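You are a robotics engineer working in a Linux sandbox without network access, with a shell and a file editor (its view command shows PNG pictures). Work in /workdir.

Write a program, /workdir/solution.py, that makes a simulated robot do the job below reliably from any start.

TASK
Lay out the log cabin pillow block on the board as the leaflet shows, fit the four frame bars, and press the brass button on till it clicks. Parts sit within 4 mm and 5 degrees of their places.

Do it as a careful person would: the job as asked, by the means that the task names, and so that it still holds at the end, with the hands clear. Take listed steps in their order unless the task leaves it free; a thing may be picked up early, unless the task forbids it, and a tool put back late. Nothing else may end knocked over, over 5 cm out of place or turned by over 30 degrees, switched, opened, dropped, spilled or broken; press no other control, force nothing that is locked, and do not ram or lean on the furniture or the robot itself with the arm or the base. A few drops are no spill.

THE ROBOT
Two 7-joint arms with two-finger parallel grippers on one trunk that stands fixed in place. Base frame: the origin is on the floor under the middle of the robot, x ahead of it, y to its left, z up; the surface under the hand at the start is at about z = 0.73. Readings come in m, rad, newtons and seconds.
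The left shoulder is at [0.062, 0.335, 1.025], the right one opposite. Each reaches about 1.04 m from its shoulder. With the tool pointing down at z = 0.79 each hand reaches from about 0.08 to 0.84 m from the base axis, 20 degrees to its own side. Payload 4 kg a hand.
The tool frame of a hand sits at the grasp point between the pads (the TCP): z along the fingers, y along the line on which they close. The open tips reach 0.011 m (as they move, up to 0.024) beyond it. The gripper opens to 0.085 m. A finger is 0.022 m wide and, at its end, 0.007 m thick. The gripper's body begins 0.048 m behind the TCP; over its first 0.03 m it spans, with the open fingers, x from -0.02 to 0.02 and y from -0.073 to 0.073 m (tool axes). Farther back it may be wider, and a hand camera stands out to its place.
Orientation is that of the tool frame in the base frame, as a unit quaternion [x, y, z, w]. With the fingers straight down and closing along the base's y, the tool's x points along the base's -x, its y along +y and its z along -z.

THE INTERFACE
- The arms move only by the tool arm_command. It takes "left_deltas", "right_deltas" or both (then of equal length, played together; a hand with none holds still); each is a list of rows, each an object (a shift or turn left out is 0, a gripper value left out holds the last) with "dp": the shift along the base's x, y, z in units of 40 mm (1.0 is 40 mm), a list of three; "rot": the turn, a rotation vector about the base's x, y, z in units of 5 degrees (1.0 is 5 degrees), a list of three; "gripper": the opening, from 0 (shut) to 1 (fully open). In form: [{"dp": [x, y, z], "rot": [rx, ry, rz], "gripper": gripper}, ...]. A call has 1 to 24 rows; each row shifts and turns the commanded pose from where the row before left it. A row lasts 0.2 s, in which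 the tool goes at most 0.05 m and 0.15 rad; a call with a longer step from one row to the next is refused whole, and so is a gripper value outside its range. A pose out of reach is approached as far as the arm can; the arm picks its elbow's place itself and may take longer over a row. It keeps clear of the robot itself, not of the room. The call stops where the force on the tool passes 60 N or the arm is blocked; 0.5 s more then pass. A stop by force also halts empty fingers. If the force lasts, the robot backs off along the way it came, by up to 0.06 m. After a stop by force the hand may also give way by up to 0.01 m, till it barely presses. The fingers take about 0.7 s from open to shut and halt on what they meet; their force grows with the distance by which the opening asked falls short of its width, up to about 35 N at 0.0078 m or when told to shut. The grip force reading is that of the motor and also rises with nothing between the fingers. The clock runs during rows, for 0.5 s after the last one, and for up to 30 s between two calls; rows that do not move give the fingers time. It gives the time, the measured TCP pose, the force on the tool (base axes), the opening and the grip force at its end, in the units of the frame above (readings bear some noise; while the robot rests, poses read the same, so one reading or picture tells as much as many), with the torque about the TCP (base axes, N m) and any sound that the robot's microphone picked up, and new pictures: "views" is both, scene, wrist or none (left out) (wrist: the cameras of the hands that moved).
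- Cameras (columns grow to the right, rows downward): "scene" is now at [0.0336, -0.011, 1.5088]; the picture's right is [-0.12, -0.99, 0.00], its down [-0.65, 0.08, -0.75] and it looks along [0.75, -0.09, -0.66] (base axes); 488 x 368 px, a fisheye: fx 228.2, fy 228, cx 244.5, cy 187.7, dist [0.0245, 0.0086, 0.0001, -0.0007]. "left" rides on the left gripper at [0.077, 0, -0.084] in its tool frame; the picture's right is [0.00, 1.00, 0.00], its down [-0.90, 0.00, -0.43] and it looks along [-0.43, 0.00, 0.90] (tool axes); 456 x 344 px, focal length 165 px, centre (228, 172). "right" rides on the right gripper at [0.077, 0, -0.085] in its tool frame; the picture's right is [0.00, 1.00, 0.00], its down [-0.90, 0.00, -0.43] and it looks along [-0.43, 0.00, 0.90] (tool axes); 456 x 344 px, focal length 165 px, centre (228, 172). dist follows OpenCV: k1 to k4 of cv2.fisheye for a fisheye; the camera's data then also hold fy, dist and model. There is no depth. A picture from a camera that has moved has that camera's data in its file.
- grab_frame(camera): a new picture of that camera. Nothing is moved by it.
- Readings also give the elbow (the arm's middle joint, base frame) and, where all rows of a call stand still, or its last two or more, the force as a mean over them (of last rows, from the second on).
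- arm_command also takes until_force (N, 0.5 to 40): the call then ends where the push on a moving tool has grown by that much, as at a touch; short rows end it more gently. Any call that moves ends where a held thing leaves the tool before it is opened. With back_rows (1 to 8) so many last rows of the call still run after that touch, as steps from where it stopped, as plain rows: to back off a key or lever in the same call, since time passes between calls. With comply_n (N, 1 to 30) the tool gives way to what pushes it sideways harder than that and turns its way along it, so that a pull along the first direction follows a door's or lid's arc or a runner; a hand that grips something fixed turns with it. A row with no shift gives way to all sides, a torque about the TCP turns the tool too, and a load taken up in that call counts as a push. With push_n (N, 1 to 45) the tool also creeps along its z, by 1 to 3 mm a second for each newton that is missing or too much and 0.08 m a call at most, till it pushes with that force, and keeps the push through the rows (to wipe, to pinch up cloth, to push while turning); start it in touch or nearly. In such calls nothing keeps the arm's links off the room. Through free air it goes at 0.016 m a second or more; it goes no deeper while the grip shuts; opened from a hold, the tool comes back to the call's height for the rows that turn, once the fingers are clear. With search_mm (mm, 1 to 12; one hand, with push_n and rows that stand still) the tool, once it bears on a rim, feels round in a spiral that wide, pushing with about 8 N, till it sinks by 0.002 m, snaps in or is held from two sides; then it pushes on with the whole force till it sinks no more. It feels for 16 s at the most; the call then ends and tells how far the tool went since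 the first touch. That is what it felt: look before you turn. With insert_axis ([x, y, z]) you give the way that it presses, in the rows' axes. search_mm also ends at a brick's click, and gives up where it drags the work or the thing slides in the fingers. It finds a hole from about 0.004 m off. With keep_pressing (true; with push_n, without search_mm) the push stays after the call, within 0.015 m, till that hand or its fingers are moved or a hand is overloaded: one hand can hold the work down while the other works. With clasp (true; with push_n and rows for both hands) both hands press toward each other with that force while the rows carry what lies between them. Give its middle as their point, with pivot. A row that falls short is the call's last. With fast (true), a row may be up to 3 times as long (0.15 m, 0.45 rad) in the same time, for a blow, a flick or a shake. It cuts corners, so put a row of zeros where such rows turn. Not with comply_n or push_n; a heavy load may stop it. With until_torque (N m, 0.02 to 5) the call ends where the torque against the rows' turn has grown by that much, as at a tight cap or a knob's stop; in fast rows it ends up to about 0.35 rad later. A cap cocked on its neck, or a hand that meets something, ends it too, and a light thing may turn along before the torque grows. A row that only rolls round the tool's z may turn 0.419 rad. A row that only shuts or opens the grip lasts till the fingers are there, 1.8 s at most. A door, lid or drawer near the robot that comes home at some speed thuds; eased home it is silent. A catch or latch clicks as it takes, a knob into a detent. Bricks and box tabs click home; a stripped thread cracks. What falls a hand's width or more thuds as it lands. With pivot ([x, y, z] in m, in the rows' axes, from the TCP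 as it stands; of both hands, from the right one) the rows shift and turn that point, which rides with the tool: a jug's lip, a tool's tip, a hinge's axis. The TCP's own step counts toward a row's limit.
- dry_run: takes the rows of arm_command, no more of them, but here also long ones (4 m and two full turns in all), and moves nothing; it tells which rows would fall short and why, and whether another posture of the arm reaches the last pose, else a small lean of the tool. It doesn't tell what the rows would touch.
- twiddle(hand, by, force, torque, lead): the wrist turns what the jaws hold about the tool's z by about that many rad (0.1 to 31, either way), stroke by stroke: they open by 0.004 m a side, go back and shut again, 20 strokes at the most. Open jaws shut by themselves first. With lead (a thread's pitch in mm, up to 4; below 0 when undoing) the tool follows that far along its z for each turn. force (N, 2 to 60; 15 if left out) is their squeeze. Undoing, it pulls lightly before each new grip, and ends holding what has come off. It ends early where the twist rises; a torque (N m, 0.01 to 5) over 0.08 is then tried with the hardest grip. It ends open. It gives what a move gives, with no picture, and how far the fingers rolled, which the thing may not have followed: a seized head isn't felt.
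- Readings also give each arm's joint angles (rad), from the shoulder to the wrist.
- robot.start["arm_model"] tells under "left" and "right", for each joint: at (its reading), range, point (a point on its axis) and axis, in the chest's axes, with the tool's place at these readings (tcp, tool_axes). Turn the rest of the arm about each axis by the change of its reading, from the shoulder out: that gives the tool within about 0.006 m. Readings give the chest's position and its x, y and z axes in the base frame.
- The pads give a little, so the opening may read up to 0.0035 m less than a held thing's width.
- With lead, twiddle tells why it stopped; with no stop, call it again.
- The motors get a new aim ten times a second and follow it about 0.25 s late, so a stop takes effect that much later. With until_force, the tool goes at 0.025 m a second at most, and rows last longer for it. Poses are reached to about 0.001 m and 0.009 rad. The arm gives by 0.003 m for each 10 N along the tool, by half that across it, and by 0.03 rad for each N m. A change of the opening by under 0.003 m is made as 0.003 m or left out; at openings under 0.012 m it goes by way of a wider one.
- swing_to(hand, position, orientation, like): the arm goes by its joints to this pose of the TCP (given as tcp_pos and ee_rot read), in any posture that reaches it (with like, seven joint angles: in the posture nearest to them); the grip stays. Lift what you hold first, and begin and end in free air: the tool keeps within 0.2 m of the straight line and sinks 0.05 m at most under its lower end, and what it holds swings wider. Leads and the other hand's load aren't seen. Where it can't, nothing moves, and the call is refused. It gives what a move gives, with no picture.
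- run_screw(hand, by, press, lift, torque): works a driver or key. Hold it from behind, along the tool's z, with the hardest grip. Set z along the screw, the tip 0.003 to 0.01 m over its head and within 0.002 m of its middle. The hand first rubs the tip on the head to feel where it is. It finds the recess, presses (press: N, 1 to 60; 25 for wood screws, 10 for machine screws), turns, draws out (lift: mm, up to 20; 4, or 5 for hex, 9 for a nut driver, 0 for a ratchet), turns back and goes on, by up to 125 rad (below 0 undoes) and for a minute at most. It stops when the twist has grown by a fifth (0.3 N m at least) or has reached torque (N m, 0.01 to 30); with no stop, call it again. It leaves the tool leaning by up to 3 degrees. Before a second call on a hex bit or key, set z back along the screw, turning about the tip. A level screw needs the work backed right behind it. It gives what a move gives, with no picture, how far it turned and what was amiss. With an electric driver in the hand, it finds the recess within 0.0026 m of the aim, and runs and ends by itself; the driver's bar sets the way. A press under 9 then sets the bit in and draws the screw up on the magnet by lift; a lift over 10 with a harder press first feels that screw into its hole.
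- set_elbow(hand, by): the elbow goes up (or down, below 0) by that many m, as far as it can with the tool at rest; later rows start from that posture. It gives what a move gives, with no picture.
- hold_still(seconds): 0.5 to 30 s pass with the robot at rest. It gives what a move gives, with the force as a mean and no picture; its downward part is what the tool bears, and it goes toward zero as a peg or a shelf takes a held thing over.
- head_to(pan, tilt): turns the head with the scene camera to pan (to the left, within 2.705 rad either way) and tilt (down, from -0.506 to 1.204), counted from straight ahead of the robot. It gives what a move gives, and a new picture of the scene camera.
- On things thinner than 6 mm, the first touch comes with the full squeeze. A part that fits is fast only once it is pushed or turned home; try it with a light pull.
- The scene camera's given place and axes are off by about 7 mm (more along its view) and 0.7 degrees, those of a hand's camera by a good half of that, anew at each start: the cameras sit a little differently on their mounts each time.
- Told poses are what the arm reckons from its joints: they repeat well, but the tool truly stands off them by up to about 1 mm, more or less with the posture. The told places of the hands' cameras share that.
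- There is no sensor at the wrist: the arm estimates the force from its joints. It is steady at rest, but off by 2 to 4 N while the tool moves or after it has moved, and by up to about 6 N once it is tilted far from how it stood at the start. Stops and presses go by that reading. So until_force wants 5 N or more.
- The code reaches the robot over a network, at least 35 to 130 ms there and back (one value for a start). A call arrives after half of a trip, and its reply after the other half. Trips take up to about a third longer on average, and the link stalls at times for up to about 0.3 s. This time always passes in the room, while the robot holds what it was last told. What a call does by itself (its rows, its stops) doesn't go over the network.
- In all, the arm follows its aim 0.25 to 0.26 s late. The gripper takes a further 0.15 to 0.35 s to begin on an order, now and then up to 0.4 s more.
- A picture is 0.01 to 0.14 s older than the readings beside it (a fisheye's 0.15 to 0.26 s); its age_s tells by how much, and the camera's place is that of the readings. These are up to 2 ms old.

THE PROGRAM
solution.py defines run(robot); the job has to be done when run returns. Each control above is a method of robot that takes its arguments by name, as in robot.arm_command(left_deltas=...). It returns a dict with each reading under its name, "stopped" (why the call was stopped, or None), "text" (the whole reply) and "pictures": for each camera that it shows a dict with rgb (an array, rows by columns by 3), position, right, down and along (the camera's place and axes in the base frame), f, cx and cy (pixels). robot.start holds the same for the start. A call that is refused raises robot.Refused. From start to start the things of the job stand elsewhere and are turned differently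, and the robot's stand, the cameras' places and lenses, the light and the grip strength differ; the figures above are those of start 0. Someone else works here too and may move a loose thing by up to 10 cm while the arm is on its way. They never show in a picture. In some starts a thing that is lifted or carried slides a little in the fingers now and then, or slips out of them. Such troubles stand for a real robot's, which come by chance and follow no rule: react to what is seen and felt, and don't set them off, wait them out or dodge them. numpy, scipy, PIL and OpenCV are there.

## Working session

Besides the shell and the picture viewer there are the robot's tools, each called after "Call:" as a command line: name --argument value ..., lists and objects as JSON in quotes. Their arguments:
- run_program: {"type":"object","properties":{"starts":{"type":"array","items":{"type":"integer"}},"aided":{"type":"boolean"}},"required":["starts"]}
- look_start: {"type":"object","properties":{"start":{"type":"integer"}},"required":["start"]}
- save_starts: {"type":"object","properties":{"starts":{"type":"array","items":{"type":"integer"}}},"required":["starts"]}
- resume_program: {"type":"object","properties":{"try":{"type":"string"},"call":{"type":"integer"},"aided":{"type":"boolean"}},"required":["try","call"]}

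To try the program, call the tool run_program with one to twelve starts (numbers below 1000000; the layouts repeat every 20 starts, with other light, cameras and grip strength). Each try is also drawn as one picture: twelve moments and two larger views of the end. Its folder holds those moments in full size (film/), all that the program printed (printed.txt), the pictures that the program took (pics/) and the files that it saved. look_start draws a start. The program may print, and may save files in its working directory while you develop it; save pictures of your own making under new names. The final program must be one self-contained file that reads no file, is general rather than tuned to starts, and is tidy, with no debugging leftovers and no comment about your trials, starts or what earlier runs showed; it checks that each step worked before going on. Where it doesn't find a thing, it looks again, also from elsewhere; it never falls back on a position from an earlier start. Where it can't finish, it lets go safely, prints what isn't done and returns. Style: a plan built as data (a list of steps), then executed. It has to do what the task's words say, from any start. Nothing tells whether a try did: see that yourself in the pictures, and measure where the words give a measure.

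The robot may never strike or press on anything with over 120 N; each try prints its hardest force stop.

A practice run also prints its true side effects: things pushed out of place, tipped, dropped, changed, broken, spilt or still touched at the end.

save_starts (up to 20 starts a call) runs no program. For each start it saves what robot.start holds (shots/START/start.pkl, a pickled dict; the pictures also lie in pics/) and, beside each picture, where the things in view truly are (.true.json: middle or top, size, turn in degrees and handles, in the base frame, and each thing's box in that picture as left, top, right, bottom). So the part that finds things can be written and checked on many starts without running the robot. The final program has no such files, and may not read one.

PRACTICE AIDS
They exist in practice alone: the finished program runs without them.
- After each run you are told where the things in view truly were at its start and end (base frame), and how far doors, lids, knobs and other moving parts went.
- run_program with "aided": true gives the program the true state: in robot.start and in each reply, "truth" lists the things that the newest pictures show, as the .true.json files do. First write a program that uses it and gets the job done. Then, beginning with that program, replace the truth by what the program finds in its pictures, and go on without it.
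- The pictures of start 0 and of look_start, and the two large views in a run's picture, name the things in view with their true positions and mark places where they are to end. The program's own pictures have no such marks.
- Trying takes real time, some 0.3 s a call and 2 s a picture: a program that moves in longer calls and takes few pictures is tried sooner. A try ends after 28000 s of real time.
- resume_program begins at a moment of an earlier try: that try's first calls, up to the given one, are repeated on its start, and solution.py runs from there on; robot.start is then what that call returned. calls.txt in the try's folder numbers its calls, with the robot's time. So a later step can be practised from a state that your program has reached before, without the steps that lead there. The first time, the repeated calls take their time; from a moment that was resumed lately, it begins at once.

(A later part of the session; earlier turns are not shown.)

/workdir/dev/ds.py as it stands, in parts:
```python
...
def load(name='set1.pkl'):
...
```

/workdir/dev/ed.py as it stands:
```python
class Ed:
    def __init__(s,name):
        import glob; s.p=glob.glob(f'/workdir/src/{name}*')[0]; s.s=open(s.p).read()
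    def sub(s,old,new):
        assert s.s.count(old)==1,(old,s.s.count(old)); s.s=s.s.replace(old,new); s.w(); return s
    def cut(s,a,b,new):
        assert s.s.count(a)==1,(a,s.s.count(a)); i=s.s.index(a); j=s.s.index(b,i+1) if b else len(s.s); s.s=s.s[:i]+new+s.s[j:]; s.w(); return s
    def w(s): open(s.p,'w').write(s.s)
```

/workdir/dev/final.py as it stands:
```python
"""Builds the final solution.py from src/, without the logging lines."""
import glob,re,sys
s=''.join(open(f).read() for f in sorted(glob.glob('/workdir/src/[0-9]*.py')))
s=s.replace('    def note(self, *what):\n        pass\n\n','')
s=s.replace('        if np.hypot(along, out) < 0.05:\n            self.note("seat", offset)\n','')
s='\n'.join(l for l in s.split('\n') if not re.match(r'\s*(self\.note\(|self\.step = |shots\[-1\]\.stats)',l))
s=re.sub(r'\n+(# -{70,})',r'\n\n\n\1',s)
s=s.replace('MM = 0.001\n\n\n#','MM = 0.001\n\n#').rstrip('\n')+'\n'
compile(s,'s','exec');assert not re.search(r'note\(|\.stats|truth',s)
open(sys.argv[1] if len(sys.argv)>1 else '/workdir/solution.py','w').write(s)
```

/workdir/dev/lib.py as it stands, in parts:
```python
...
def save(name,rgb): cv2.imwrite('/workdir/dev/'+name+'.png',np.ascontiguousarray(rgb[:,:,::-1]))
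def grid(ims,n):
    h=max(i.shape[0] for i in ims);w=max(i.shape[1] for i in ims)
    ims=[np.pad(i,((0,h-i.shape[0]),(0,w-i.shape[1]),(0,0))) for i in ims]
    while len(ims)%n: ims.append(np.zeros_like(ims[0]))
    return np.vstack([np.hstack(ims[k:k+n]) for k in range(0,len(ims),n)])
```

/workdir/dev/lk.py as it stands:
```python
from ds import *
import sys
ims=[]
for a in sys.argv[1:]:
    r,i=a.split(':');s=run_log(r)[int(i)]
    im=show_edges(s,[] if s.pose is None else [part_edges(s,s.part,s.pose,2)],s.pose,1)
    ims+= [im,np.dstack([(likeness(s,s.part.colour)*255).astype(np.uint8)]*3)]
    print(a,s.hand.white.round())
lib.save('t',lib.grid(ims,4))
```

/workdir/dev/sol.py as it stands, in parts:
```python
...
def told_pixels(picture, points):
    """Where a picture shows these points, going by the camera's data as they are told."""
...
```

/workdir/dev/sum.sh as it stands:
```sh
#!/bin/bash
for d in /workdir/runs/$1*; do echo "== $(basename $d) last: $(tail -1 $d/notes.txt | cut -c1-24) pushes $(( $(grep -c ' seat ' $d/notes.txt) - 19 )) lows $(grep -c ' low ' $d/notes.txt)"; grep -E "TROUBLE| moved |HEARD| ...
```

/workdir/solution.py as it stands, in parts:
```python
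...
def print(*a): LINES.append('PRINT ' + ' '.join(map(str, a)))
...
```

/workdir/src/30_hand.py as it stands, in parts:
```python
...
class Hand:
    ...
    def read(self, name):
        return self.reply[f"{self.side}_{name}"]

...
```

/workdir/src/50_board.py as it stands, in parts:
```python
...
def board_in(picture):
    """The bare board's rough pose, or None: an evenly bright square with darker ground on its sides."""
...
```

View /workdir/runs/043_start303/film.png

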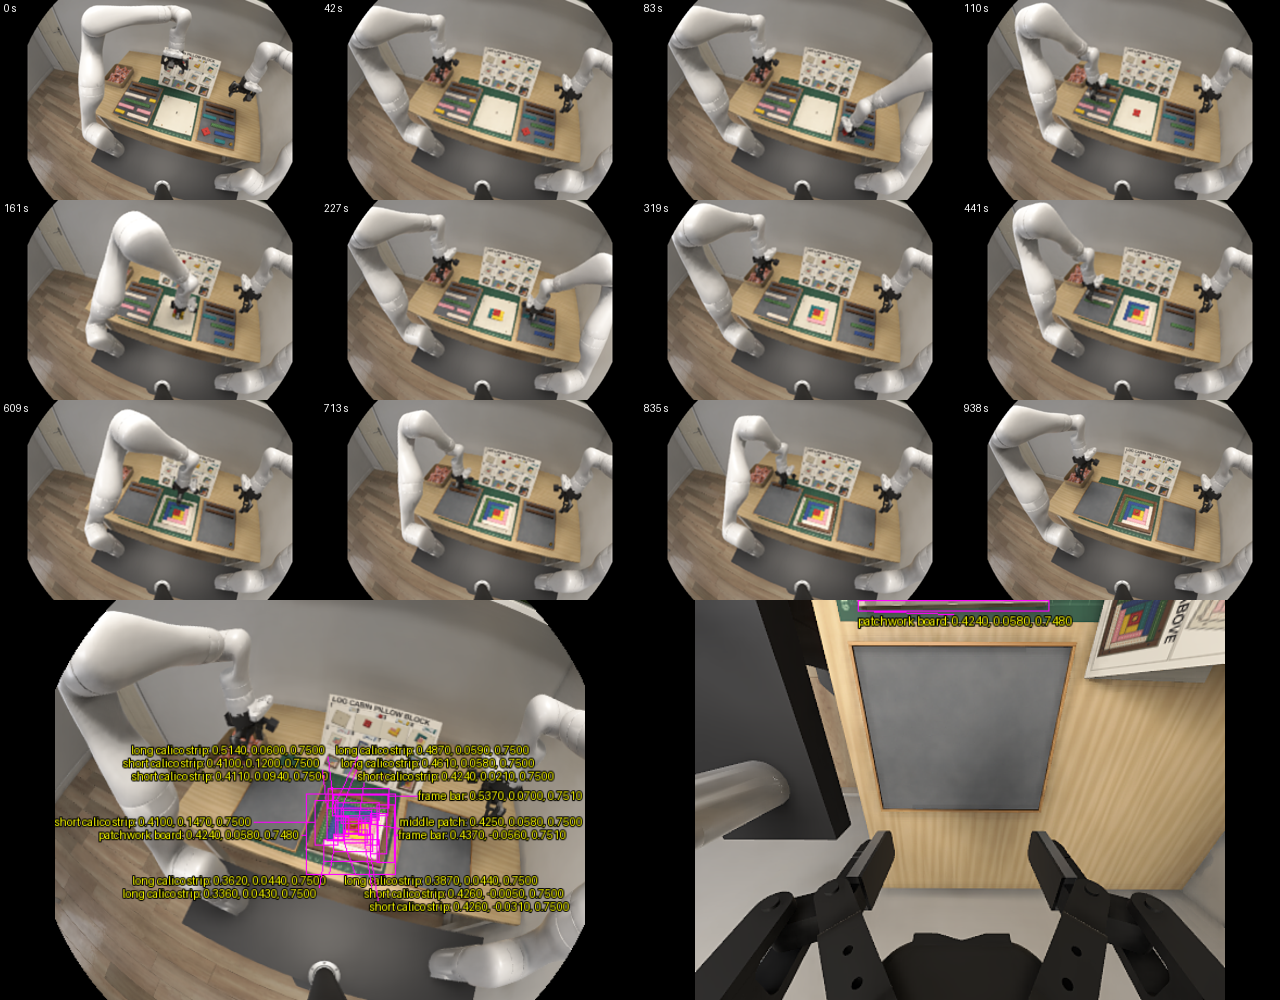

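```bash
cd /workdir; grep -E "^(13|16) " runs/043_start301/notes.txt | grep -vE " (board|crowd) " | cut -c1-185; ls shots | head -30 | tr '\n' ' '; ls shots/0/pics shots/0 2>/dev/null | head -12
```

```text
13 l t592 c250 view   [624.5, 401.6, 746.6] yaw 90.7 pitch -0.0 ((0.99), 0.99) #73
13 l t595 c251 loose  [624.5, 401.6, 746.6] yaw 90.7 pitch -0.0 58/54/72 *88/53/94 45/22/9 97/54/92 94/50/93 0/58/79 #74
13 l t595 c251 found  [624.5, 401.6, 746.6] yaw 90.7 pitch -0.0 58/54/72 *88/53/94 45/22/9 97/54/92 94/50/93 0/58/79 #74
13 l t641 c261 view   [624.2, 401.6, 746.6] yaw 90.7 pitch 0.0 ((0.97), 1.0) #84
13 l t644 c262 loose  [624.5, 401.6, 746.6] yaw 90.7 pitch -0.0 58/56/79 *99/55/95 22/26/9 99/56/94 100/55/94 0/60/86 #85
13 l t644 c262 found  [624.5, 401.6, 746.6] yaw 90.7 pitch -0.0 58/56/79 *99/55/95 22/26/9 99/56/94 100/55/94 0/60/86 #85
13 l t648 c265 shut   [-1.3, -0.0, -0.6] [-0.1, -0.1, 0.3] ('None', [-0.3, -1.2, 1.7], 0.0201)
13 l t651 c267 TROUBLE the left arm stopped: stopped in row 5 (left hand): the held thing left the tool; the commanded pose is now the measured one None 58/56/79 *99/55/95 22/26/9 99/56
13 l t654 c269 view   None ((0.17), 0.42) #86
13 l t654 c269 sought [566.1, 398.5, 765.6] yaw 90.0 pitch 0.0 ((0.17), 0.42) #86
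13 l t657 c270 loose  [572.2, 401.1, 746.6] yaw 90.6 pitch -0.0 59/57/79 *95/61/95 40/43/13 69/58/45 46/57/-22 0/72/-20 #87
13 l t657 c270 found  [572.2, 401.1, 746.6] yaw 90.6 pitch -0.0 59/57/79 *95/61/95 40/43/13 69/58/45 46/57/-22 0/72/-20 #87
13 l t663 c273 blocked [-3.9, -0.0, -8.1] [0.3, 0.2, -0.5] ('stopped in row 6 (left', [-0.3, -1.1, 1.5], 0.0299)
13 l t663 c273 TROUBLE the fingers met something beside the frame bar None ('stopped in row 6 (left', [-0.3, -1.1, 1.5], 0.0299)
13 l t667 c275 view   [571.9, 401.0, 746.6] yaw 90.8 pitch -0.0 ((1.0), 1.0) #88
13 l t670 c276 loose  [572.2, 400.8, 746.6] yaw 90.8 pitch -0.0 58/67/78 *100/71/95 41/38/-5 100/72/95 99/71/95 0/76/84 #89
13 l t670 c276 found  [572.2, 400.8, 746.6] yaw 90.8 pitch -0.0 58/67/78 *100/71/95 41/38/-5 100/72/95 99/71/95 0/76/84 #89
13 l t676 c279 shut   [-0.5, -0.6, -4.0] [0.6, 0.0, -0.8] ('None', [0.6, -2.2, 5.5], 0.0201)
13 l t682 c281 held   [-2.1, 0.2, -2.2] [-0.0, 0.2, -0.2] ((0.89), 0.87) #90
13 l t690 c287 low    [-1.3, 0.7, 8.3] [0.2, 0.2, -0.2] ('stopped in row 10 (lef', [-0.4, 0.6, -0.3], 0.0201)
13 l t691 c288 low    [0.8, 1.1, 2.1] [0.2, 0.1, -0.2] ('None', [-0.5, 0.7, 1.1], 0.0201)
13 l t696 c291 view   [635.3, 108.7, 751.6] yaw 89.6 pitch -0.0 ((0.98), 1.0) #91
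13 l t700 c292 loose  [635.2, 108.4, 751.6] yaw 89.6 pitch -0.0 *98/72/92 27/42/23 98/72/92 99/72/92 0/76/88 #92
13 l t700 c292 found  [635.2, 108.4, 751.6] yaw 89.6 pitch -0.0 *98/72/92 27/42/23 98/72/92 99/72/92 0/76/88 #92
13 l t700 c292 seat   [-0.6, 0.2, 0.0] [-0.0, 0.0, 0.3] ((0.59), (631.0)) #92
16 l t784 c327 view   [602.8, 402.5, 746.6] yaw 92.4 pitch 0.0 ((0.67), 0.98) #103
16 l t784 c327 sought [601.9, 398.9, 765.6] yaw 93.0 pitch 0.0 ((0.67), 0.98) #103
16 l t787 c328 loose  [604.4, 401.4, 749.5] yaw 92.3 pitch 1.8 57/45/52 55/46/59 48/27/32 59/38/20 *74/49/58 S69/51/42 S72/54/52 S64/40/21 S74/48/28 0/53/63 #104
16 l t787 c328 found  [604.4, 401.4, 749.5] yaw 92.3 pitch 1.8 57/45/52 55/46/59 48/27/32 59/38/20 *74/49/58 S69/51/42 S72/54/52 S64/40/21 S74/48/28 0/53/63 #104
16 l t792 c331 shut   [0.8, 0.6, -0.5] [0.3, 0.4, -0.2] ('None', [0.7, -1.4, 0.4], 0.018)
16 l t794 c332 TROUBLE the frame bar stands on its side None ('None', [-0.4, -1.8, 0.2], 0.018)
16 l t803 c339 view   None ((0.51), 0.99) #105
16 l t803 c339 sought [602.4, 399.4, 765.6] yaw 93.0 pitch 0.0 ((0.51), 0.99) #105
16 l t806 c340 loose  [604.3, 400.8, 748.0] yaw 92.6 pitch 2.3 56/43/41 55/44/57 24/34/-2 50/39/2 *77/46/57 S63/47/31 S73/51/50 S63/39/-6 S75/47/-5 0/49/41 #106
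16 l t806 c340 found  [604.3, 400.8, 748.0] yaw 92.6 pitch 2.3 56/43/41 55/44/57 24/34/-2 50/39/2 *77/46/57 S63/47/31 S73/51/50 S63/39/-6 S75/47/-5 0/49/41 #106
16 l t811 c343 shut   [1.1, 0.4, -0.6] [0.3, 0.2, 0.0] ('None', [-0.2, -0.6, 0.7], 0.018)
16 l t819 c349 stood  [1.4, 0.8, -0.8] [0.2, -0.2, -0.0] ('None', [0.8, -1.6, 3.2], 0.018)
16 l t824 c351 rolled [2.0, -0.8, 2.0] [0.1, -0.1, -0.3] ('stopped in row 7 (left', [-0.1, -1.1, 1.9], 0.018)
16 l t831 c354 view   [441.5, 393.4, 746.6] yaw 86.6 pitch -0.0 ((0.65), 0.89) #107
16 l t831 c354 sought [446.8, 395.3, 746.6] yaw 90.0 pitch 0.0 ((0.65), 0.89) #107
16 l t834 c355 loose  [446.7, 392.9, 746.6] yaw 89.9 pitch -0.0 50/66/72 *99/63/95 34/27/-1 95/63/94 95/63/94 0/68/71 #108
16 l t834 c355 found  [446.7, 392.9, 746.6] yaw 89.9 pitch -0.0 50/66/72 *99/63/95 34/27/-1 95/63/94 95/63/94 0/68/71 #108
16 l t840 c358 shut   [-0.0, 0.7, 0.1] [0.4, 0.2, -0.1] ('None', [-0.2, -1.3, 0.4], 0.0201)
16 l t845 c360 held   [0.2, -0.0, -0.1] [-0.0, 0.2, 0.1] ((0.95), 0.96) #109
16 l t849 c363 low    [0.4, 0.3, 7.3] [0.3, -0.2, 0.0] ('None', [-0.9, -0.8, 0.0], 0.0201)
16 l t854 c366 view   [513.4, 213.9, 751.6] yaw -0.7 pitch 0.0 ((0.96), 1.0) #110
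16 l t858 c367 loose  [513.9, 213.8, 751.6] yaw -0.6 pitch 0.0 *98/68/89 26/59/12 98/69/89 98/69/89 0/89/80 #111
16 l t858 c367 found  [513.9, 213.8, 751.6] yaw -0.6 pitch 0.0 *98/68/89 26/59/12 98/69/89 98/69/89 0/89/80 #111
16 l t858 c367 seat   [-0.5, 0.2, -0.0] [0.0, -0.0, 0.0] ((0.68), (864.0)) #111
0 1 10 11 12 13 14 15 16 17 18 19 2 3 4 5 6 7 8 9 shots/0:
pics
start.pkl

shots/0/pics:
000_left.json
000_left.png
000_left.true.json
000_right.json
000_right.png
000_right.true.json
000_scene.json
```

```bash
cd /workdir/dev; cat > lf.py <<'E'
from sol import *
import pickle,lib,json
ims=[]
for k in range(20):
    st=pickle.load(open(f'../shots/{k}/start.pkl','rb'))
    T=json.load(open(f'../shots/{k}/pics/000_scene.true.json'))
    T=T if isinstance(T,list) else list(T.values())[0]
    b=[t for t in T if 'board' in t['name']][0]; c=np.array(b.get('centre') or b.get('middle'))
    best=None
    for cam in ('left','right'):
        p=st['pictures'][cam]
        u,v=np.meshgrid(np.arange(.2,-.2,-.0011)+.03,np.arange(.27,0,-.0011))
        pts=np.stack([c[0]+.2+v*np.cos(np.radians(55)),c[1]+u,.73+v*np.sin(np.radians(55))],-1)
        px=told_pixels(p,pts);ok=((px>0)&(px<[456,344])).all(-1).mean()
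        if best is None or ok>best[0]: best=(ok,cv2.remap(p['rgb'],*np.moveaxis(px.astype(np.float32),-1,0),cv2.INTER_CUBIC))
    ims.append(best[1])
lib.save('t',lib.grid(ims,5))
E
python3 lf.py
```

```text
Traceback (most recent call last):
  File "/workdir/dev/lf.py", line 8, in <module>
    b=[t for t in T if 'board' in t['name']][0]; c=np.array(b.get('centre') or b.get('middle'))
                  ^
TypeError: 'float' object is not iterable
```

View /workdir/dev/t.png

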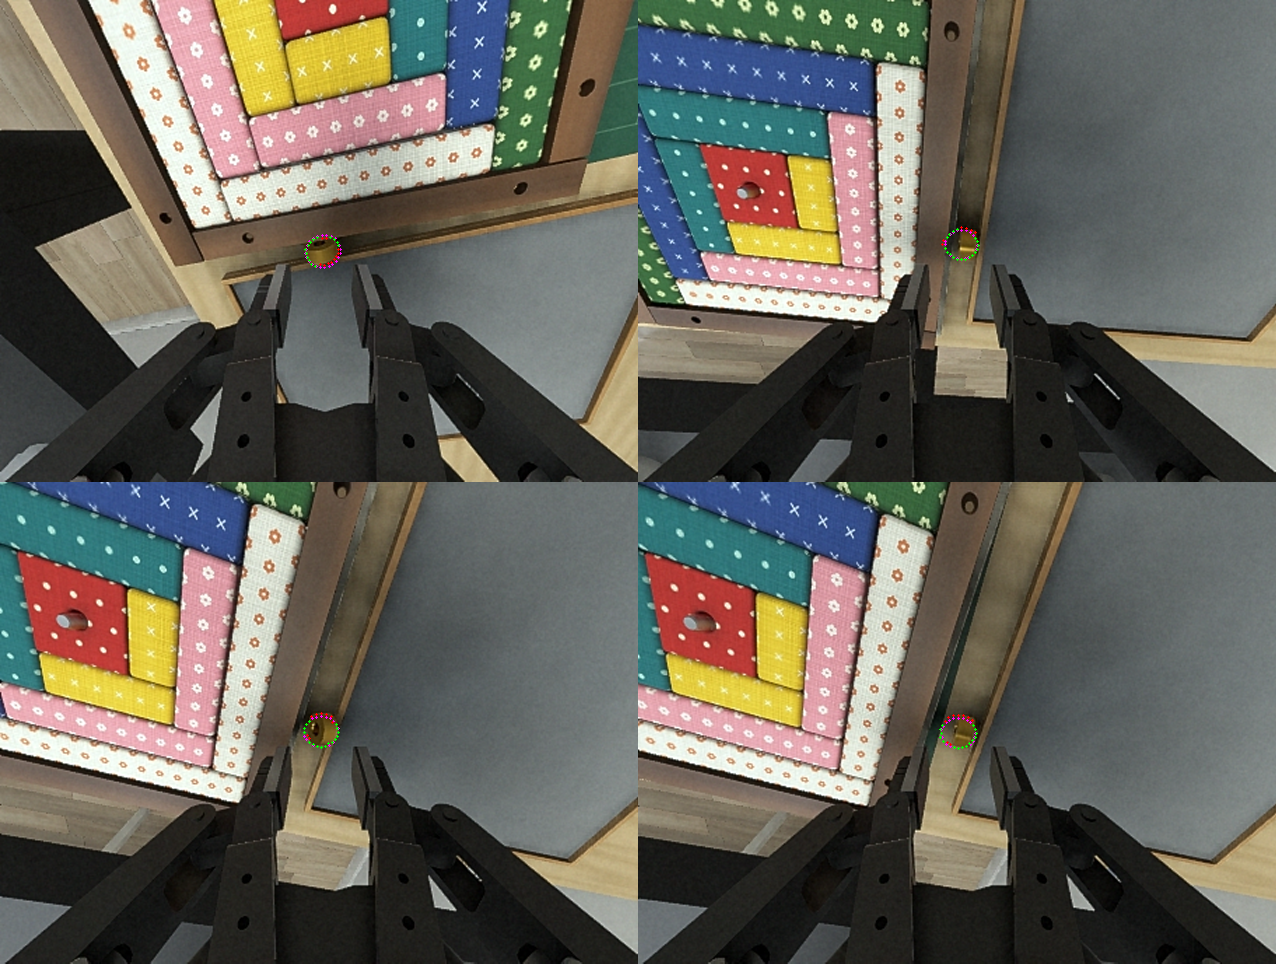

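```bash
cd /workdir/dev; python3 - <<'E'
s=open('lf.py').read()
a=s.index("    T=json.load");b=s.index("    best=None")
s=s[:a]+"    c=board_in(st['pictures']['scene'])[:3,3]\n"+s[b:]
s=s.replace("for cam in ('left','right')","for cam in ('scene',)").replace("[456,344]","[488,368]")
open('lf.py','w').write(s)
E
python3 lf.py
```

```text
(no output)
```

View /workdir/dev/t.png

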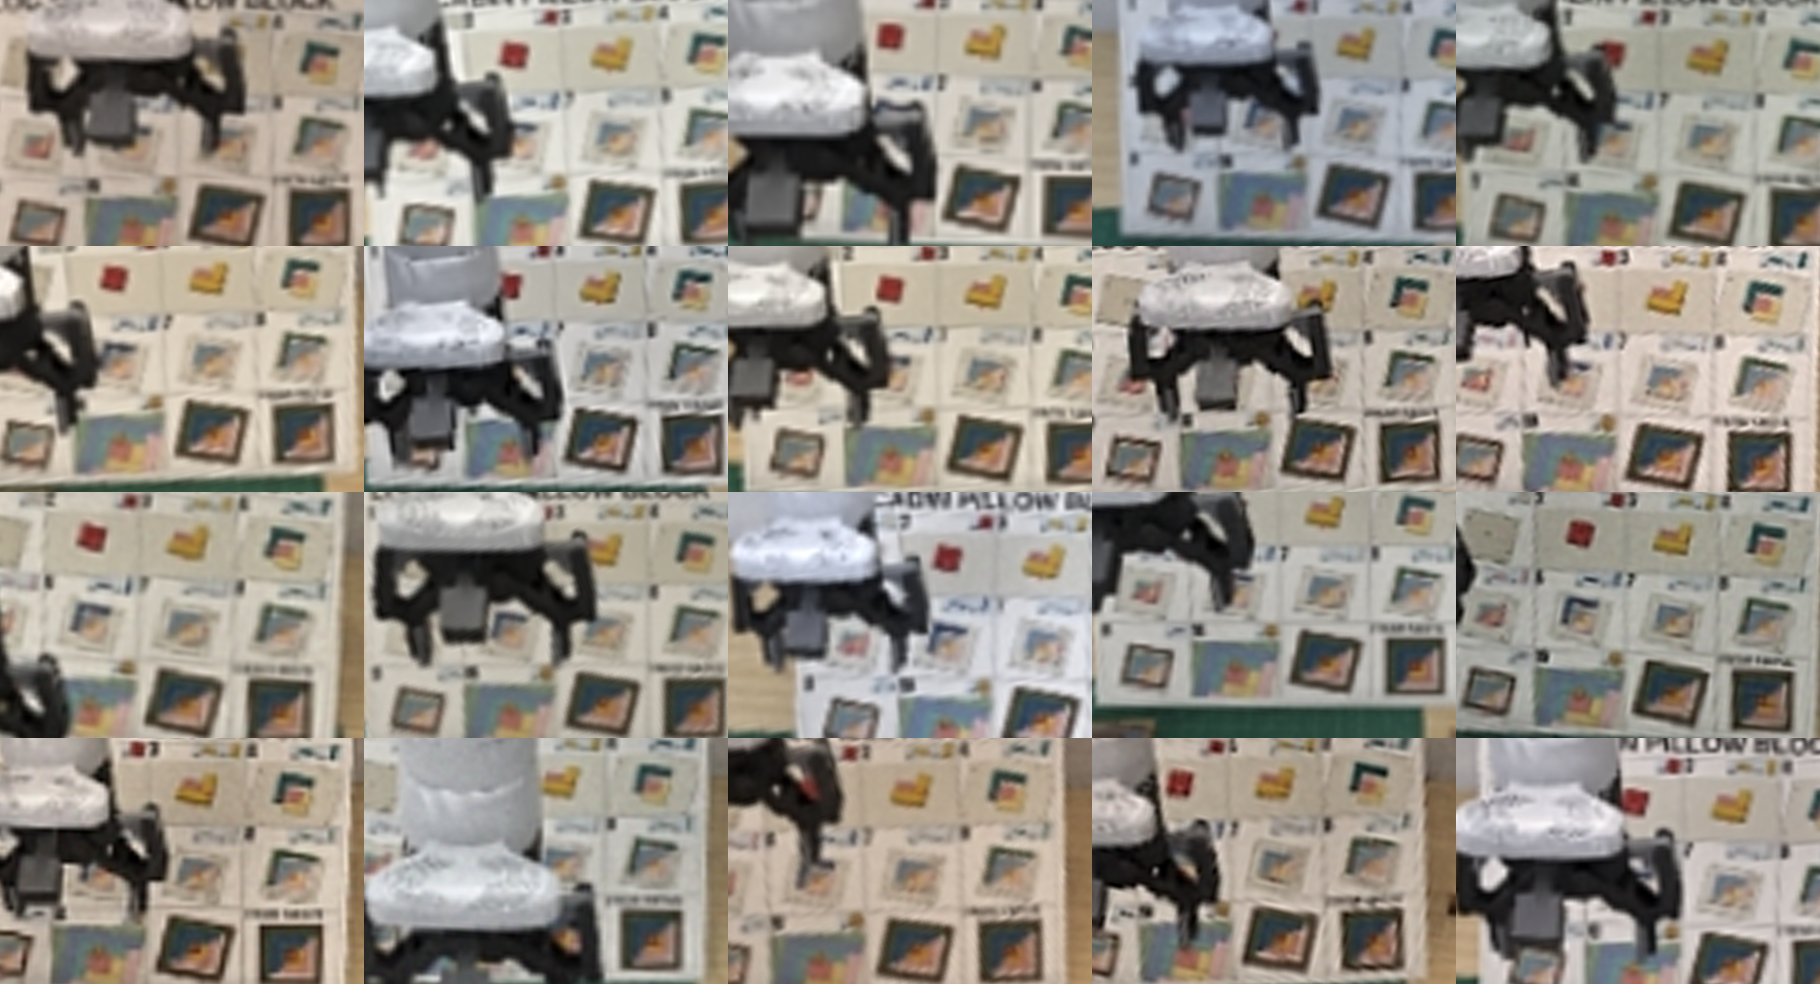

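Call:
run_program --starts '[305,306,307,308,309]'

```text
start 305: the program ran to its end; ended at 906 s after 383 calls; force stops 0; side effects: none; picture: runs/044_start305/film.png
truly, at the start (base frame, m): patchwork board middle [0.52, 0.045, 0.748], turned -93.0 degrees; middle patch middle [0.455, -0.145, 0.745], turned -168.0 degrees; short calico strip middle [0.57, 0.245, 0.745], turned -90.0 degrees; long calico strip middle [0.413, 0.435, 0.745], turned -90.0 degrees; short calico strip middle [0.41, -0.27, 0.745], turned -90.0 degrees; long calico strip middle [0.566, -0.174, 0.745], turned -90.0 degrees; short calico strip middle [0.466, 0.272, 0.745], turned -90.0 degrees; long calico strip middle [0.465, 0.411, 0.745], turned -90.0 degrees; short calico strip middle [0.566, -0.313, 0.745], turned -90.0 degrees; long calico strip middle [0.462, -0.3, 0.745], turned -90.0 degrees; short calico strip middle [0.414, 0.297, 0.745], turned -90.0 degrees; long calico strip middle [0.569, 0.385, 0.745], turned -90.0 degrees; short calico strip middle [0.514, -0.28, 0.745], turned -90.0 degrees; long calico strip middle [0.518, 0.348, 0.745], turned -90.0 degrees; frame bar middle [0.622, 0.348, 0.746], turned -90.0 degrees; frame bar middle [0.618, -0.236, 0.746], turned -95.0 degrees
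truly, at the end (base frame, m): patchwork board middle [0.58, 0.05, 0.748], turned -93.0 degrees; middle patch middle [0.58, 0.05, 0.75], turned 178.0 degrees; short calico strip middle [0.579, 0.013, 0.75], turned -3.0 degrees; long calico strip middle [0.543, 0.039, 0.75], turned -92.0 degrees; short calico strip middle [0.569, 0.088, 0.75], turned 177.0 degrees; long calico strip middle [0.617, 0.049, 0.75], turned -93.0 degrees; short calico strip middle [0.577, -0.013, 0.75], turned -3.0 degrees; long calico strip middle [0.517, 0.041, 0.75], turned -93.0 degrees; short calico strip middle [0.57, 0.115, 0.75], turned 177.0 degrees; long calico strip middle [0.643, 0.048, 0.75], turned -93.0 degrees; short calico strip middle [0.576, -0.039, 0.75], turned -3.0 degrees; long calico strip middle [0.491, 0.042, 0.75], turned -93.0 degrees; short calico strip middle [0.571, 0.14, 0.75], turned 177.0 degrees; long calico strip middle [0.669, 0.046, 0.75], turned -92.0 degrees; frame bar middle [0.467, 0.045, 0.751], turned -92.0 degrees; frame bar middle [0.575, 0.163, 0.751], turned 177.0 degrees
['PRINT All done.'] troubles 2 moved 4

start 306: the program ran to its end; ended at 911 s after 372 calls; force stops 0; side effects: none; picture: runs/044_start306/film.png
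truly, at the start (base frame, m): patchwork board middle [0.529, 0.057, 0.748], turned -88.0 degrees; middle patch middle [0.437, -0.159, 0.745], turned -159.0 degrees; short calico strip middle [0.575, 0.246, 0.745], turned -89.0 degrees; long calico strip middle [0.417, 0.435, 0.745], turned -89.0 degrees; short calico strip middle [0.41, -0.27, 0.745], turned -90.0 degrees; long calico strip middle [0.566, -0.174, 0.745], turned -90.0 degrees; short calico strip middle [0.471, 0.272, 0.745], turned -89.0 degrees; long calico strip middle [0.469, 0.411, 0.745], turned -89.0 degrees; short calico strip middle [0.566, -0.313, 0.745], turned -90.0 degrees; long calico strip middle [0.462, -0.3, 0.745], turned -90.0 degrees; short calico strip middle [0.419, 0.297, 0.745], turned -89.0 degrees; long calico strip middle [0.574, 0.386, 0.745], turned -89.0 degrees; short calico strip middle [0.514, -0.28, 0.745], turned -90.0 degrees; long calico strip middle [0.522, 0.348, 0.745], turned -89.0 degrees; frame bar middle [0.626, 0.349, 0.746], turned -89.0 degrees; frame bar middle [0.641, -0.245, 0.746], turned -81.0 degrees
truly, at the end (base frame, m): patchwork board middle [0.529, 0.058, 0.748], turned -88.0 degrees; middle patch middle [0.529, 0.058, 0.75], turned -178.0 degrees; short calico strip middle [0.53, 0.021, 0.75], turned 3.0 degrees; long calico strip middle [0.492, 0.043, 0.75], turned -88.0 degrees; short calico strip middle [0.514, 0.094, 0.75], turned -178.0 degrees; long calico strip middle [0.566, 0.06, 0.75], turned -88.0 degrees; short calico strip middle [0.531, -0.005, 0.75], turned 3.0 degrees; long calico strip middle [0.466, 0.042, 0.75], turned -88.0 degrees; short calico strip middle [0.514, 0.121, 0.75], turned -178.0 degrees; long calico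 strip middle [0.593, 0.061, 0.75], turned -88.0 degrees; short calico strip middle [0.533, -0.03, 0.75], turned 3.0 degrees; long calico strip middle [0.441, 0.04, 0.75], turned -88.0 degrees; short calico strip middle [0.513, 0.147, 0.75], turned -178.0 degrees; long calico strip middle [0.619, 0.061, 0.75], turned -88.0 degrees; frame bar middle [0.642, 0.073, 0.751], turned -88.0 degrees; frame bar middle [0.544, -0.055, 0.751], turned -178.0 degrees
['PRINT All done.'] troubles 1 moved 1

start 307: the program ran to its end; ended at 928 s after 383 calls; force stops 0; side effects: none; picture: runs/044_start307/film.png
truly, at the start (base frame, m): patchwork board middle [0.492, 0.055, 0.748], turned -91.0 degrees; middle patch middle [0.451, -0.137, 0.745], turned -84.0 degrees; short calico strip middle [0.513, 0.244, 0.745], turned -89.0 degrees; long calico strip middle [0.355, 0.433, 0.745], turned -89.0 degrees; short calico strip middle [0.372, -0.263, 0.745], turned -90.0 degrees; long calico strip middle [0.528, -0.168, 0.745], turned -90.0 degrees; short calico strip middle [0.409, 0.27, 0.745], turned -89.0 degrees; long calico strip middle [0.407, 0.409, 0.745], turned -89.0 degrees; short calico strip middle [0.528, -0.307, 0.745], turned -90.0 degrees; long calico strip middle [0.424, -0.293, 0.745], turned -90.0 degrees; short calico strip middle [0.357, 0.295, 0.745], turned -89.0 degrees; long calico strip middle [0.511, 0.384, 0.745], turned -89.0 degrees; short calico strip middle [0.476, -0.274, 0.745], turned -90.0 degrees; long calico strip middle [0.46, 0.347, 0.745], turned -89.0 degrees; frame bar middle [0.564, 0.348, 0.746], turned -89.0 degrees; frame bar middle [0.717, -0.284, 0.739], turned 97.0 degrees
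truly, at the end (base frame, m): patchwork board middle [0.492, 0.055, 0.748], turned -91.0 degrees; middle patch middle [0.491, 0.055, 0.75], turned -90.0 degrees; short calico strip middle [0.491, 0.018, 0.75], turned 0.0 degrees; long calico strip middle [0.455, 0.042, 0.75], turned -90.0 degrees; short calico strip middle [0.478, 0.092, 0.75], turned 180.0 degrees; long calico strip middle [0.528, 0.054, 0.75], turned -90.0 degrees; short calico strip middle [0.49, -0.008, 0.75], turned -1.0 degrees; long calico strip middle [0.428, 0.042, 0.75], turned -91.0 degrees; short calico strip middle [0.478, 0.117, 0.75], turned 180.0 degrees; long calico strip middle [0.553, 0.054, 0.75], turned -90.0 degrees; short calico strip middle [0.49, -0.034, 0.75], turned -1.0 degrees; long calico strip middle [0.402, 0.042, 0.75], turned -91.0 degrees; short calico strip middle [0.481, 0.143, 0.75], turned 179.0 degrees; long calico strip middle [0.581, 0.053, 0.75], turned -91.0 degrees; frame bar middle [0.605, 0.064, 0.751], turned -91.0 degrees; frame bar middle [0.483, 0.169, 0.751], turned -1.0 degrees
['PRINT All done.'] troubles 0 moved 0

start 308: the program ran to its end; ended at 911 s after 360 calls; force stops 0; side effects: none; picture: runs/044_start308/film.png
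truly, at the start (base frame, m): patchwork board middle [0.397, 0.001, 0.748], turned -89.0 degrees; middle patch middle [0.288, -0.214, 0.745], turned -150.0 degrees; short calico strip middle [0.406, 0.194, 0.745], turned -90.0 degrees; long calico strip middle [0.249, 0.384, 0.745], turned -90.0 degrees; short calico strip middle [0.253, -0.308, 0.745], turned -94.0 degrees; long calico strip middle [0.415, -0.224, 0.745], turned -94.0 degrees; short calico strip middle [0.302, 0.221, 0.745], turned -90.0 degrees; long calico strip middle [0.301, 0.36, 0.745], turned -90.0 degrees; short calico strip middle [0.405, -0.362, 0.745], turned -94.0 degrees; long calico strip middle [0.302, -0.342, 0.745], turned -94.0 degrees; short calico strip middle [0.25, 0.246, 0.745], turned -90.0 degrees; long calico strip middle [0.405, 0.334, 0.745], turned -90.0 degrees; short calico strip middle [0.355, -0.326, 0.745], turned -94.0 degrees; long calico strip middle [0.353, 0.297, 0.745], turned -90.0 degrees; frame bar middle [0.457, 0.297, 0.746], turned -90.0 degrees; frame bar middle [0.461, -0.303, 0.746], turned -94.0 degrees
truly, at the end (base frame, m): patchwork board middle [0.369, 0.011, 0.748], turned -89.0 degrees; middle patch middle [0.369, 0.011, 0.75], turned -179.0 degrees; short calico strip middle [0.37, -0.026, 0.75], turned 1.0 degrees; long calico strip middle [0.333, -0.003, 0.75], turned -89.0 degrees; short calico strip middle [0.356, 0.047, 0.75], turned 1.0 degrees; long calico strip middle [0.406, 0.012, 0.75], turned -89.0 degrees; short calico strip middle [0.37, -0.052, 0.75], turned 1.0 degrees; long calico strip middle [0.306, -0.003, 0.75], turned -89.0 degrees; short calico strip middle [0.355, 0.074, 0.75], turned -179.0 degrees; long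 calico strip middle [0.432, 0.013, 0.75], turned -89.0 degrees; short calico strip middle [0.371, -0.078, 0.75], turned -179.0 degrees; long calico strip middle [0.28, -0.004, 0.75], turned -89.0 degrees; short calico strip middle [0.355, 0.1, 0.75], turned -179.0 degrees; long calico strip middle [0.458, 0.013, 0.75], turned -89.0 degrees; frame bar middle [0.482, 0.023, 0.751], turned -89.0 degrees; frame bar middle [0.357, 0.124, 0.751], turned -179.0 degrees
['PRINT All done.'] troubles 1 moved 1

start 309: the program ran to its end; ended at 816 s after 338 calls; force stops 0; side effects: none; picture: runs/044_start309/film.png
truly, at the start (base frame, m): patchwork board middle [0.448, 0.052, 0.748], turned -91.0 degrees; middle patch middle [0.32, -0.151, 0.745], turned -93.0 degrees; short calico strip middle [0.465, 0.245, 0.745], turned -87.0 degrees; long calico strip middle [0.299, 0.427, 0.745], turned -87.0 degrees; short calico strip middle [0.305, -0.254, 0.745], turned -94.0 degrees; long calico strip middle [0.466, -0.176, 0.745], turned -93.0 degrees; short calico strip middle [0.36, 0.266, 0.745], turned -87.0 degrees; long calico strip middle [0.352, 0.405, 0.745], turned -87.0 degrees; short calico strip middle [0.46, -0.315, 0.745], turned -93.0 degrees; long calico strip middle [0.356, -0.297, 0.745], turned -93.0 degrees; short calico strip middle [0.306, 0.289, 0.745], turned -87.0 degrees; long calico strip middle [0.457, 0.384, 0.745], turned -87.0 degrees; short calico strip middle [0.409, -0.28, 0.745], turned -93.0 degrees; long calico strip middle [0.407, 0.345, 0.745], turned -87.0 degrees; frame bar middle [0.511, 0.35, 0.746], turned -87.0 degrees; frame bar middle [0.514, -0.255, 0.746], turned -93.0 degrees
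truly, at the end (base frame, m): patchwork board middle [0.448, 0.052, 0.748], turned -91.0 degrees; middle patch middle [0.449, 0.052, 0.75], turned -91.0 degrees; short calico strip middle [0.448, 0.014, 0.75], turned -1.0 degrees; long calico strip middle [0.411, 0.039, 0.75], turned -91.0 degrees; short calico strip middle [0.436, 0.088, 0.75], turned 179.0 degrees; long calico strip middle [0.485, 0.052, 0.75], turned -91.0 degrees; short calico strip middle [0.447, -0.012, 0.75], turned -1.0 degrees; long calico strip middle [0.385, 0.04, 0.75], turned -91.0 degrees; short calico strip middle [0.436, 0.115, 0.75], turned 179.0 degrees; long calico strip middle [0.511, 0.051, 0.75], turned -91.0 degrees; short calico strip middle [0.447, -0.038, 0.75], turned -1.0 degrees; long calico strip middle [0.359, 0.04, 0.75], turned -91.0 degrees; short calico strip middle [0.437, 0.141, 0.75], turned 179.0 degrees; long calico strip middle [0.537, 0.051, 0.75], turned -91.0 degrees; frame bar middle [0.335, 0.043, 0.751], turned -91.0 degrees; frame bar middle [0.457, -0.061, 0.751], turned 179.0 degrees
['PRINT All done.'] troubles 0 moved 0
```

```bash
cd /workdir; dev/sum.sh 044 130 12
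```

```text
== 044_start305 last: PRINT All done. pushes 4 lows 20
 0 r t88 c31 board  #4
 0 r t100 c38 board  #5
 0 r t108 c41 TROUBLE the board has been moved #6
 1 l t172 c65 view   #14
 1 l t172 c65 moved  [568.8, 248.3, 745.0] yaw 88.0 pitch 0.0 ((0.53), 0.74) #14
 2 l t210 c81 view   #20
 2 l t210 c81 moved  [410.5, 439.8, 745.0] yaw 90.0 pitch 0.0 ((0.36), 0.77) #20
 6 l t355 c141 view   #41
 6 l t355 c141 moved  [463.9, 412.0, 745.0] yaw 90.0 pitch 0.0 ((0.26), 0.71) #41
   c340 HEARD None STOP stopped in row 4 (right hand): the held thing left the tool; the commanded pose is now the measured one
16 r t813 c340 TROUBLE the right arm stopped: stopped in row 4 (right hand): the held thing left the tool; the commanded pose is n
== 044_start306 last: PRINT All done. pushes 7 lows 20
   c245 HEARD None STOP stopped in row 8 (left hand): the held thing left the tool; the commanded pose is now the measured one
13 l t614 c245 TROUBLE the left arm stopped: stopped in row 8 (left hand): the held thing left the tool; the commanded pose is now
13 l t618 c247 view   #82
13 l t618 c247 moved  [564.5, 327.3, 745.9] yaw 90.0 pitch 0.0 ((0.41), 0.93) #82
16 r t789 c315 view   #109
== 044_start307 last: PRINT All done. pushes 12 lows 18
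11 l t634 c262 view   #83
16 r t835 c341 view   #113
== 044_start308 last: PRINT All done. pushes 7 lows 18
   c212 HEARD None STOP stopped in row 8 (right hand): the held thing left the tool; the commanded pose is now the measured one
11 r t524 c212 TROUBLE the right arm stopped: stopped in row 8 (right hand): the held thing left the tool; the commanded pose is n
11 r t527 c214 view   #61
11 r t527 c214 moved  [355.8, -242.0, 745.0] yaw 69.0 pitch 0.0 ((0.12), 0.67) #61
15 l t776 c300 view   #104
== 044_start309 last: PRINT All done. pushes 3 lows 18
```

```bash
cd /workdir; grep -E "^(-1| [12]) " runs/044_start305/notes.txt | grep -vE " (crowd) " | cut -c1-150 | head -24; cd dev; cat ../src/[0-8]*.py > sol.py; python3 lk.py 044_start305:14 044_start305:20 044_start305:41 044_start307:83
```

```text
-1 l t26 c11 calib  [520.0, 44.6, 742.0] yaw -2.8 pitch 0.0 [(1.0), (1.0), (1.0), (1.0), (1.0)] #0
-1 r t56 c20 calib  [520.4, 45.0, 742.0] yaw -2.8 pitch 0.0 [(1.0), (1.0), (1.0), (1.0), (1.0)] #1
 1 l t172 c65 view   None ((0.53), 0.74) #14
 1 l t172 c65 moved  [568.8, 248.3, 745.0] yaw 88.0 pitch 0.0 ((0.53), 0.74) #14
 1 l t173 c66 view   [569.8, 245.1, 745.0] yaw 90.3 pitch 0.0 ((1.0), 0.78) #15
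 1 l t176 c67 loose  [569.9, 245.1, 745.0] yaw 90.5 pitch 0.0 74/56/-5 *100/61/94 9/37/-3 100/60/96 100/60/96 0/63/73 #16
 1 l t176 c67 found  [569.9, 245.1, 745.0] yaw 90.5 pitch 0.0 74/56/-5 *100/61/94 9/37/-3 100/60/96 100/60/96 0/63/73 #16
 1 l t181 c70 shut   [-0.1, -0.4, 0.3] [-0.2, -0.0, 0.1] ('None', [0.2, -0.8, -0.4], 0.0255)
 1 l t186 c72 held   None ((0.88), 0.54) #17
 1 l t186 c72 board  [-0.6, -0.0, -0.0] [-0.0, 0.0, -0.0] ((0.97), (81.0)) #17
 1 l t189 c74 low    [-0.1, -0.5, 0.7] [0.3, -0.2, -0.2] ('None', [1.0, 0.8, -1.3], 0.0255)
 1 l t194 c77 board  [-0.3, -0.1, -0.0] [-0.0, 0.0, -0.0] ((0.92), (79.0)) #18
 1 l t194 c77 view   [577.8, 13.0, 750.0] yaw -2.5 pitch 0.0 ((0.97), 0.98) #18
 1 l t197 c78 loose  [577.8, 13.1, 750.0] yaw -2.9 pitch 0.0 *96/63/85 11/36/-11 97/63/88 95/63/87 0/66/39 #19
 1 l t197 c78 found  [577.8, 13.1, 750.0] yaw -2.9 pitch 0.0 *96/63/85 11/36/-11 97/63/88 95/63/87 0/66/39 #19
 1 l t197 c78 board  [0.2, 0.1, -0.0] [-0.0, 0.0, 0.0] ((0.91), (176.0)) #19
 1 l t197 c78 seat   [0.3, 0.2, -0.0] [-0.0, 0.0, -0.3] ((0.91), (176.0)) #19
 2 l t210 c81 view   None ((0.36), 0.77) #20
 2 l t210 c81 moved  [410.5, 439.8, 745.0] yaw 90.0 pitch 0.0 ((0.36), 0.77) #20
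 2 l t212 c82 view   [412.5, 435.0, 745.0] yaw 90.4 pitch 0.0 ((1.0), 0.97) #21
 2 l t216 c83 loose  [412.6, 435.1, 745.0] yaw 90.4 pitch 0.0 65/70/-3 *100/75/93 44/54/-8 100/74/97 100/74/97 0/76/88 #22
 2 l t216 c83 found  [412.6, 435.1, 745.0] yaw 90.4 pitch 0.0 65/70/-3 *100/75/93 44/54/-8 100/74/97 100/74/97 0/76/88 #22
 2 l t220 c86 shut   [0.7, 1.0, -1.0] [-0.0, 0.0, -0.2] ('None', [0.3, -1.0, -0.8], 0.0255)
 2 l t228 c89 held   [1.9, -0.2, -0.5] [0.0, 4.4, -0.1] ((1.0), 0.82) #23
044_start305:14 [247. 237. 219.]
044_start305:20 [247. 237. 219.]
044_start305:41 [247. 237. 219.]
044_start307:83 [219. 217. 197.]
```

View /workdir/dev/t.png

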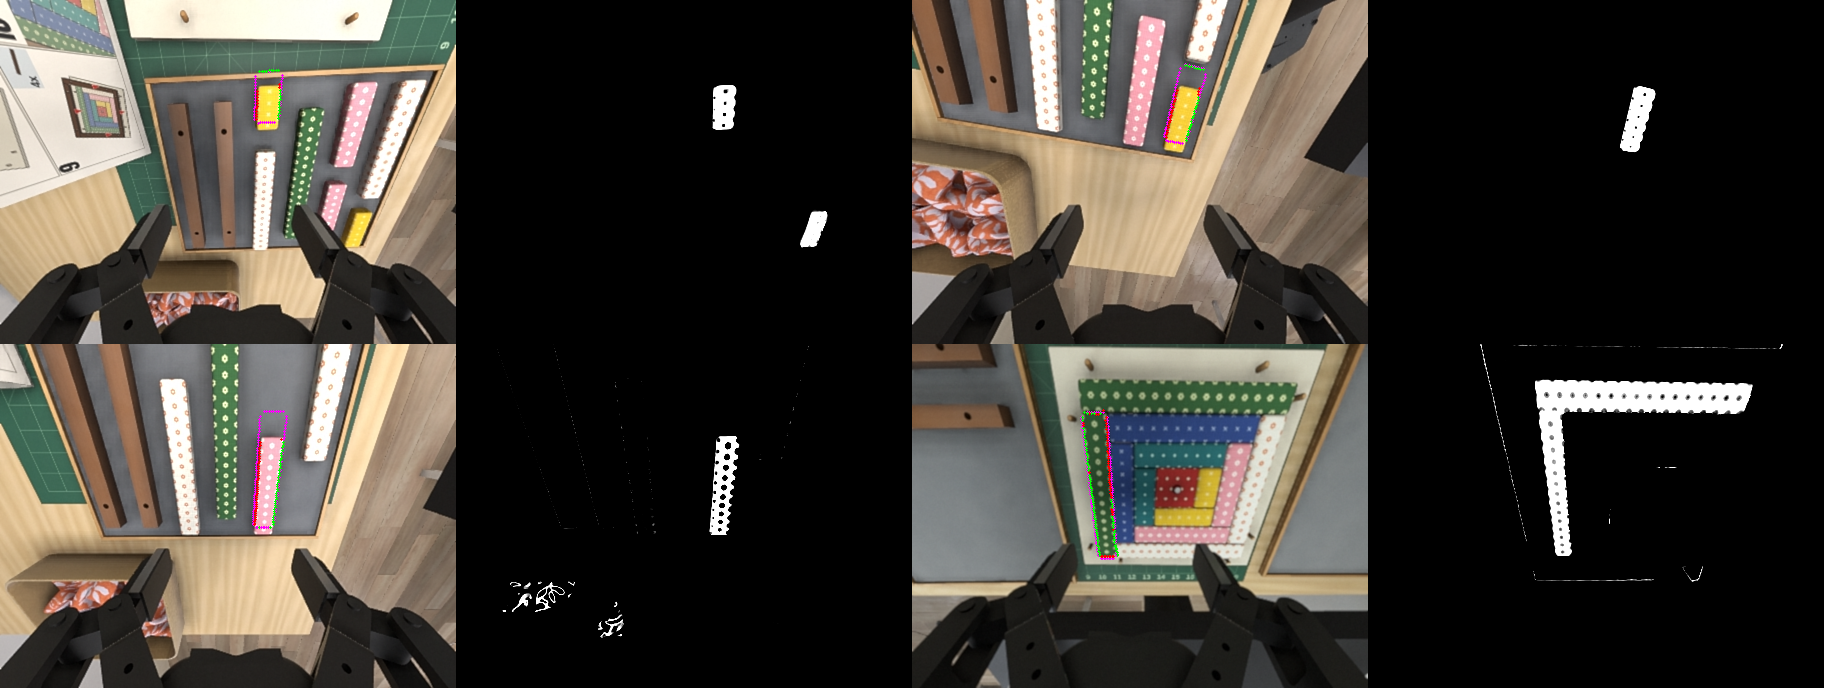

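```bash
cd /workdir/dev; cat > e.py <<'E'
from ed import Ed
Ed('80').sub('''    except (Stuck, Trouble, robot.Refused) as reason:''','''    except (Stuck, Trouble, robot.Refused, ValueError, cv2.error) as reason:''')
E
python3 e.py; python3 final.py; cd ..; cp solution.py dev/final_a.py; wc solution.py; grep -nE "open\(|pickle|truth|start [0-9]|TODO|debug" solution.py; grep -nE "^\s*#|  # " solution.py | grep -v -- "-----" | cut -c1-135 | wc -l; grep -c "print(" solution.py; tail -42 solution.py
```

```text
 1704 10522 83959 solution.py
47
6
        track = self.tracks[step]
        if step in self.laid:
            self.strike_off(step)
        else:
            track.rounds += 1
        if track.rounds > ROUNDS:
            raise Stuck(f"the {step.part.name} won't go into its place")
        try:
            self.help_home(step, self.locate(step))
        except (Trouble, self.robot.Refused, ValueError, cv2.error) as trouble:
            print(f"{step.part.name}: {trouble}")
            self.let_go(step)
        return step in self.laid

    def unfinished(self):
        return [step for step in PLAN if step not in self.laid]

    def execute(self):
        """Works through the plan in its order."""
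        while self.unfinished():
            step = self.unfinished()[0]
            self.in_doubt |= step in CHECKPOINTS and self.tracks[step].rounds == 0
            if self.attend(step):
                self.park()

    def give_up(self):
        """Lets go safely and takes the hand at work out of the way."""
        self.let_go((self.unfinished() or PLAN)[0])
        with suppress(Trouble, self.robot.Refused):
            self.park()


def run(robot):
    job = Job(robot)
    try:
        job.prepare()
        job.execute()
    except (Stuck, Trouble, robot.Refused, ValueError, cv2.error) as reason:
        print(f"Stopping: {reason}.")
        job.give_up()
    left = [step.part.name for step in job.unfinished()]
    print("Not done: " + ", ".join(left) if left else "All done.")
```

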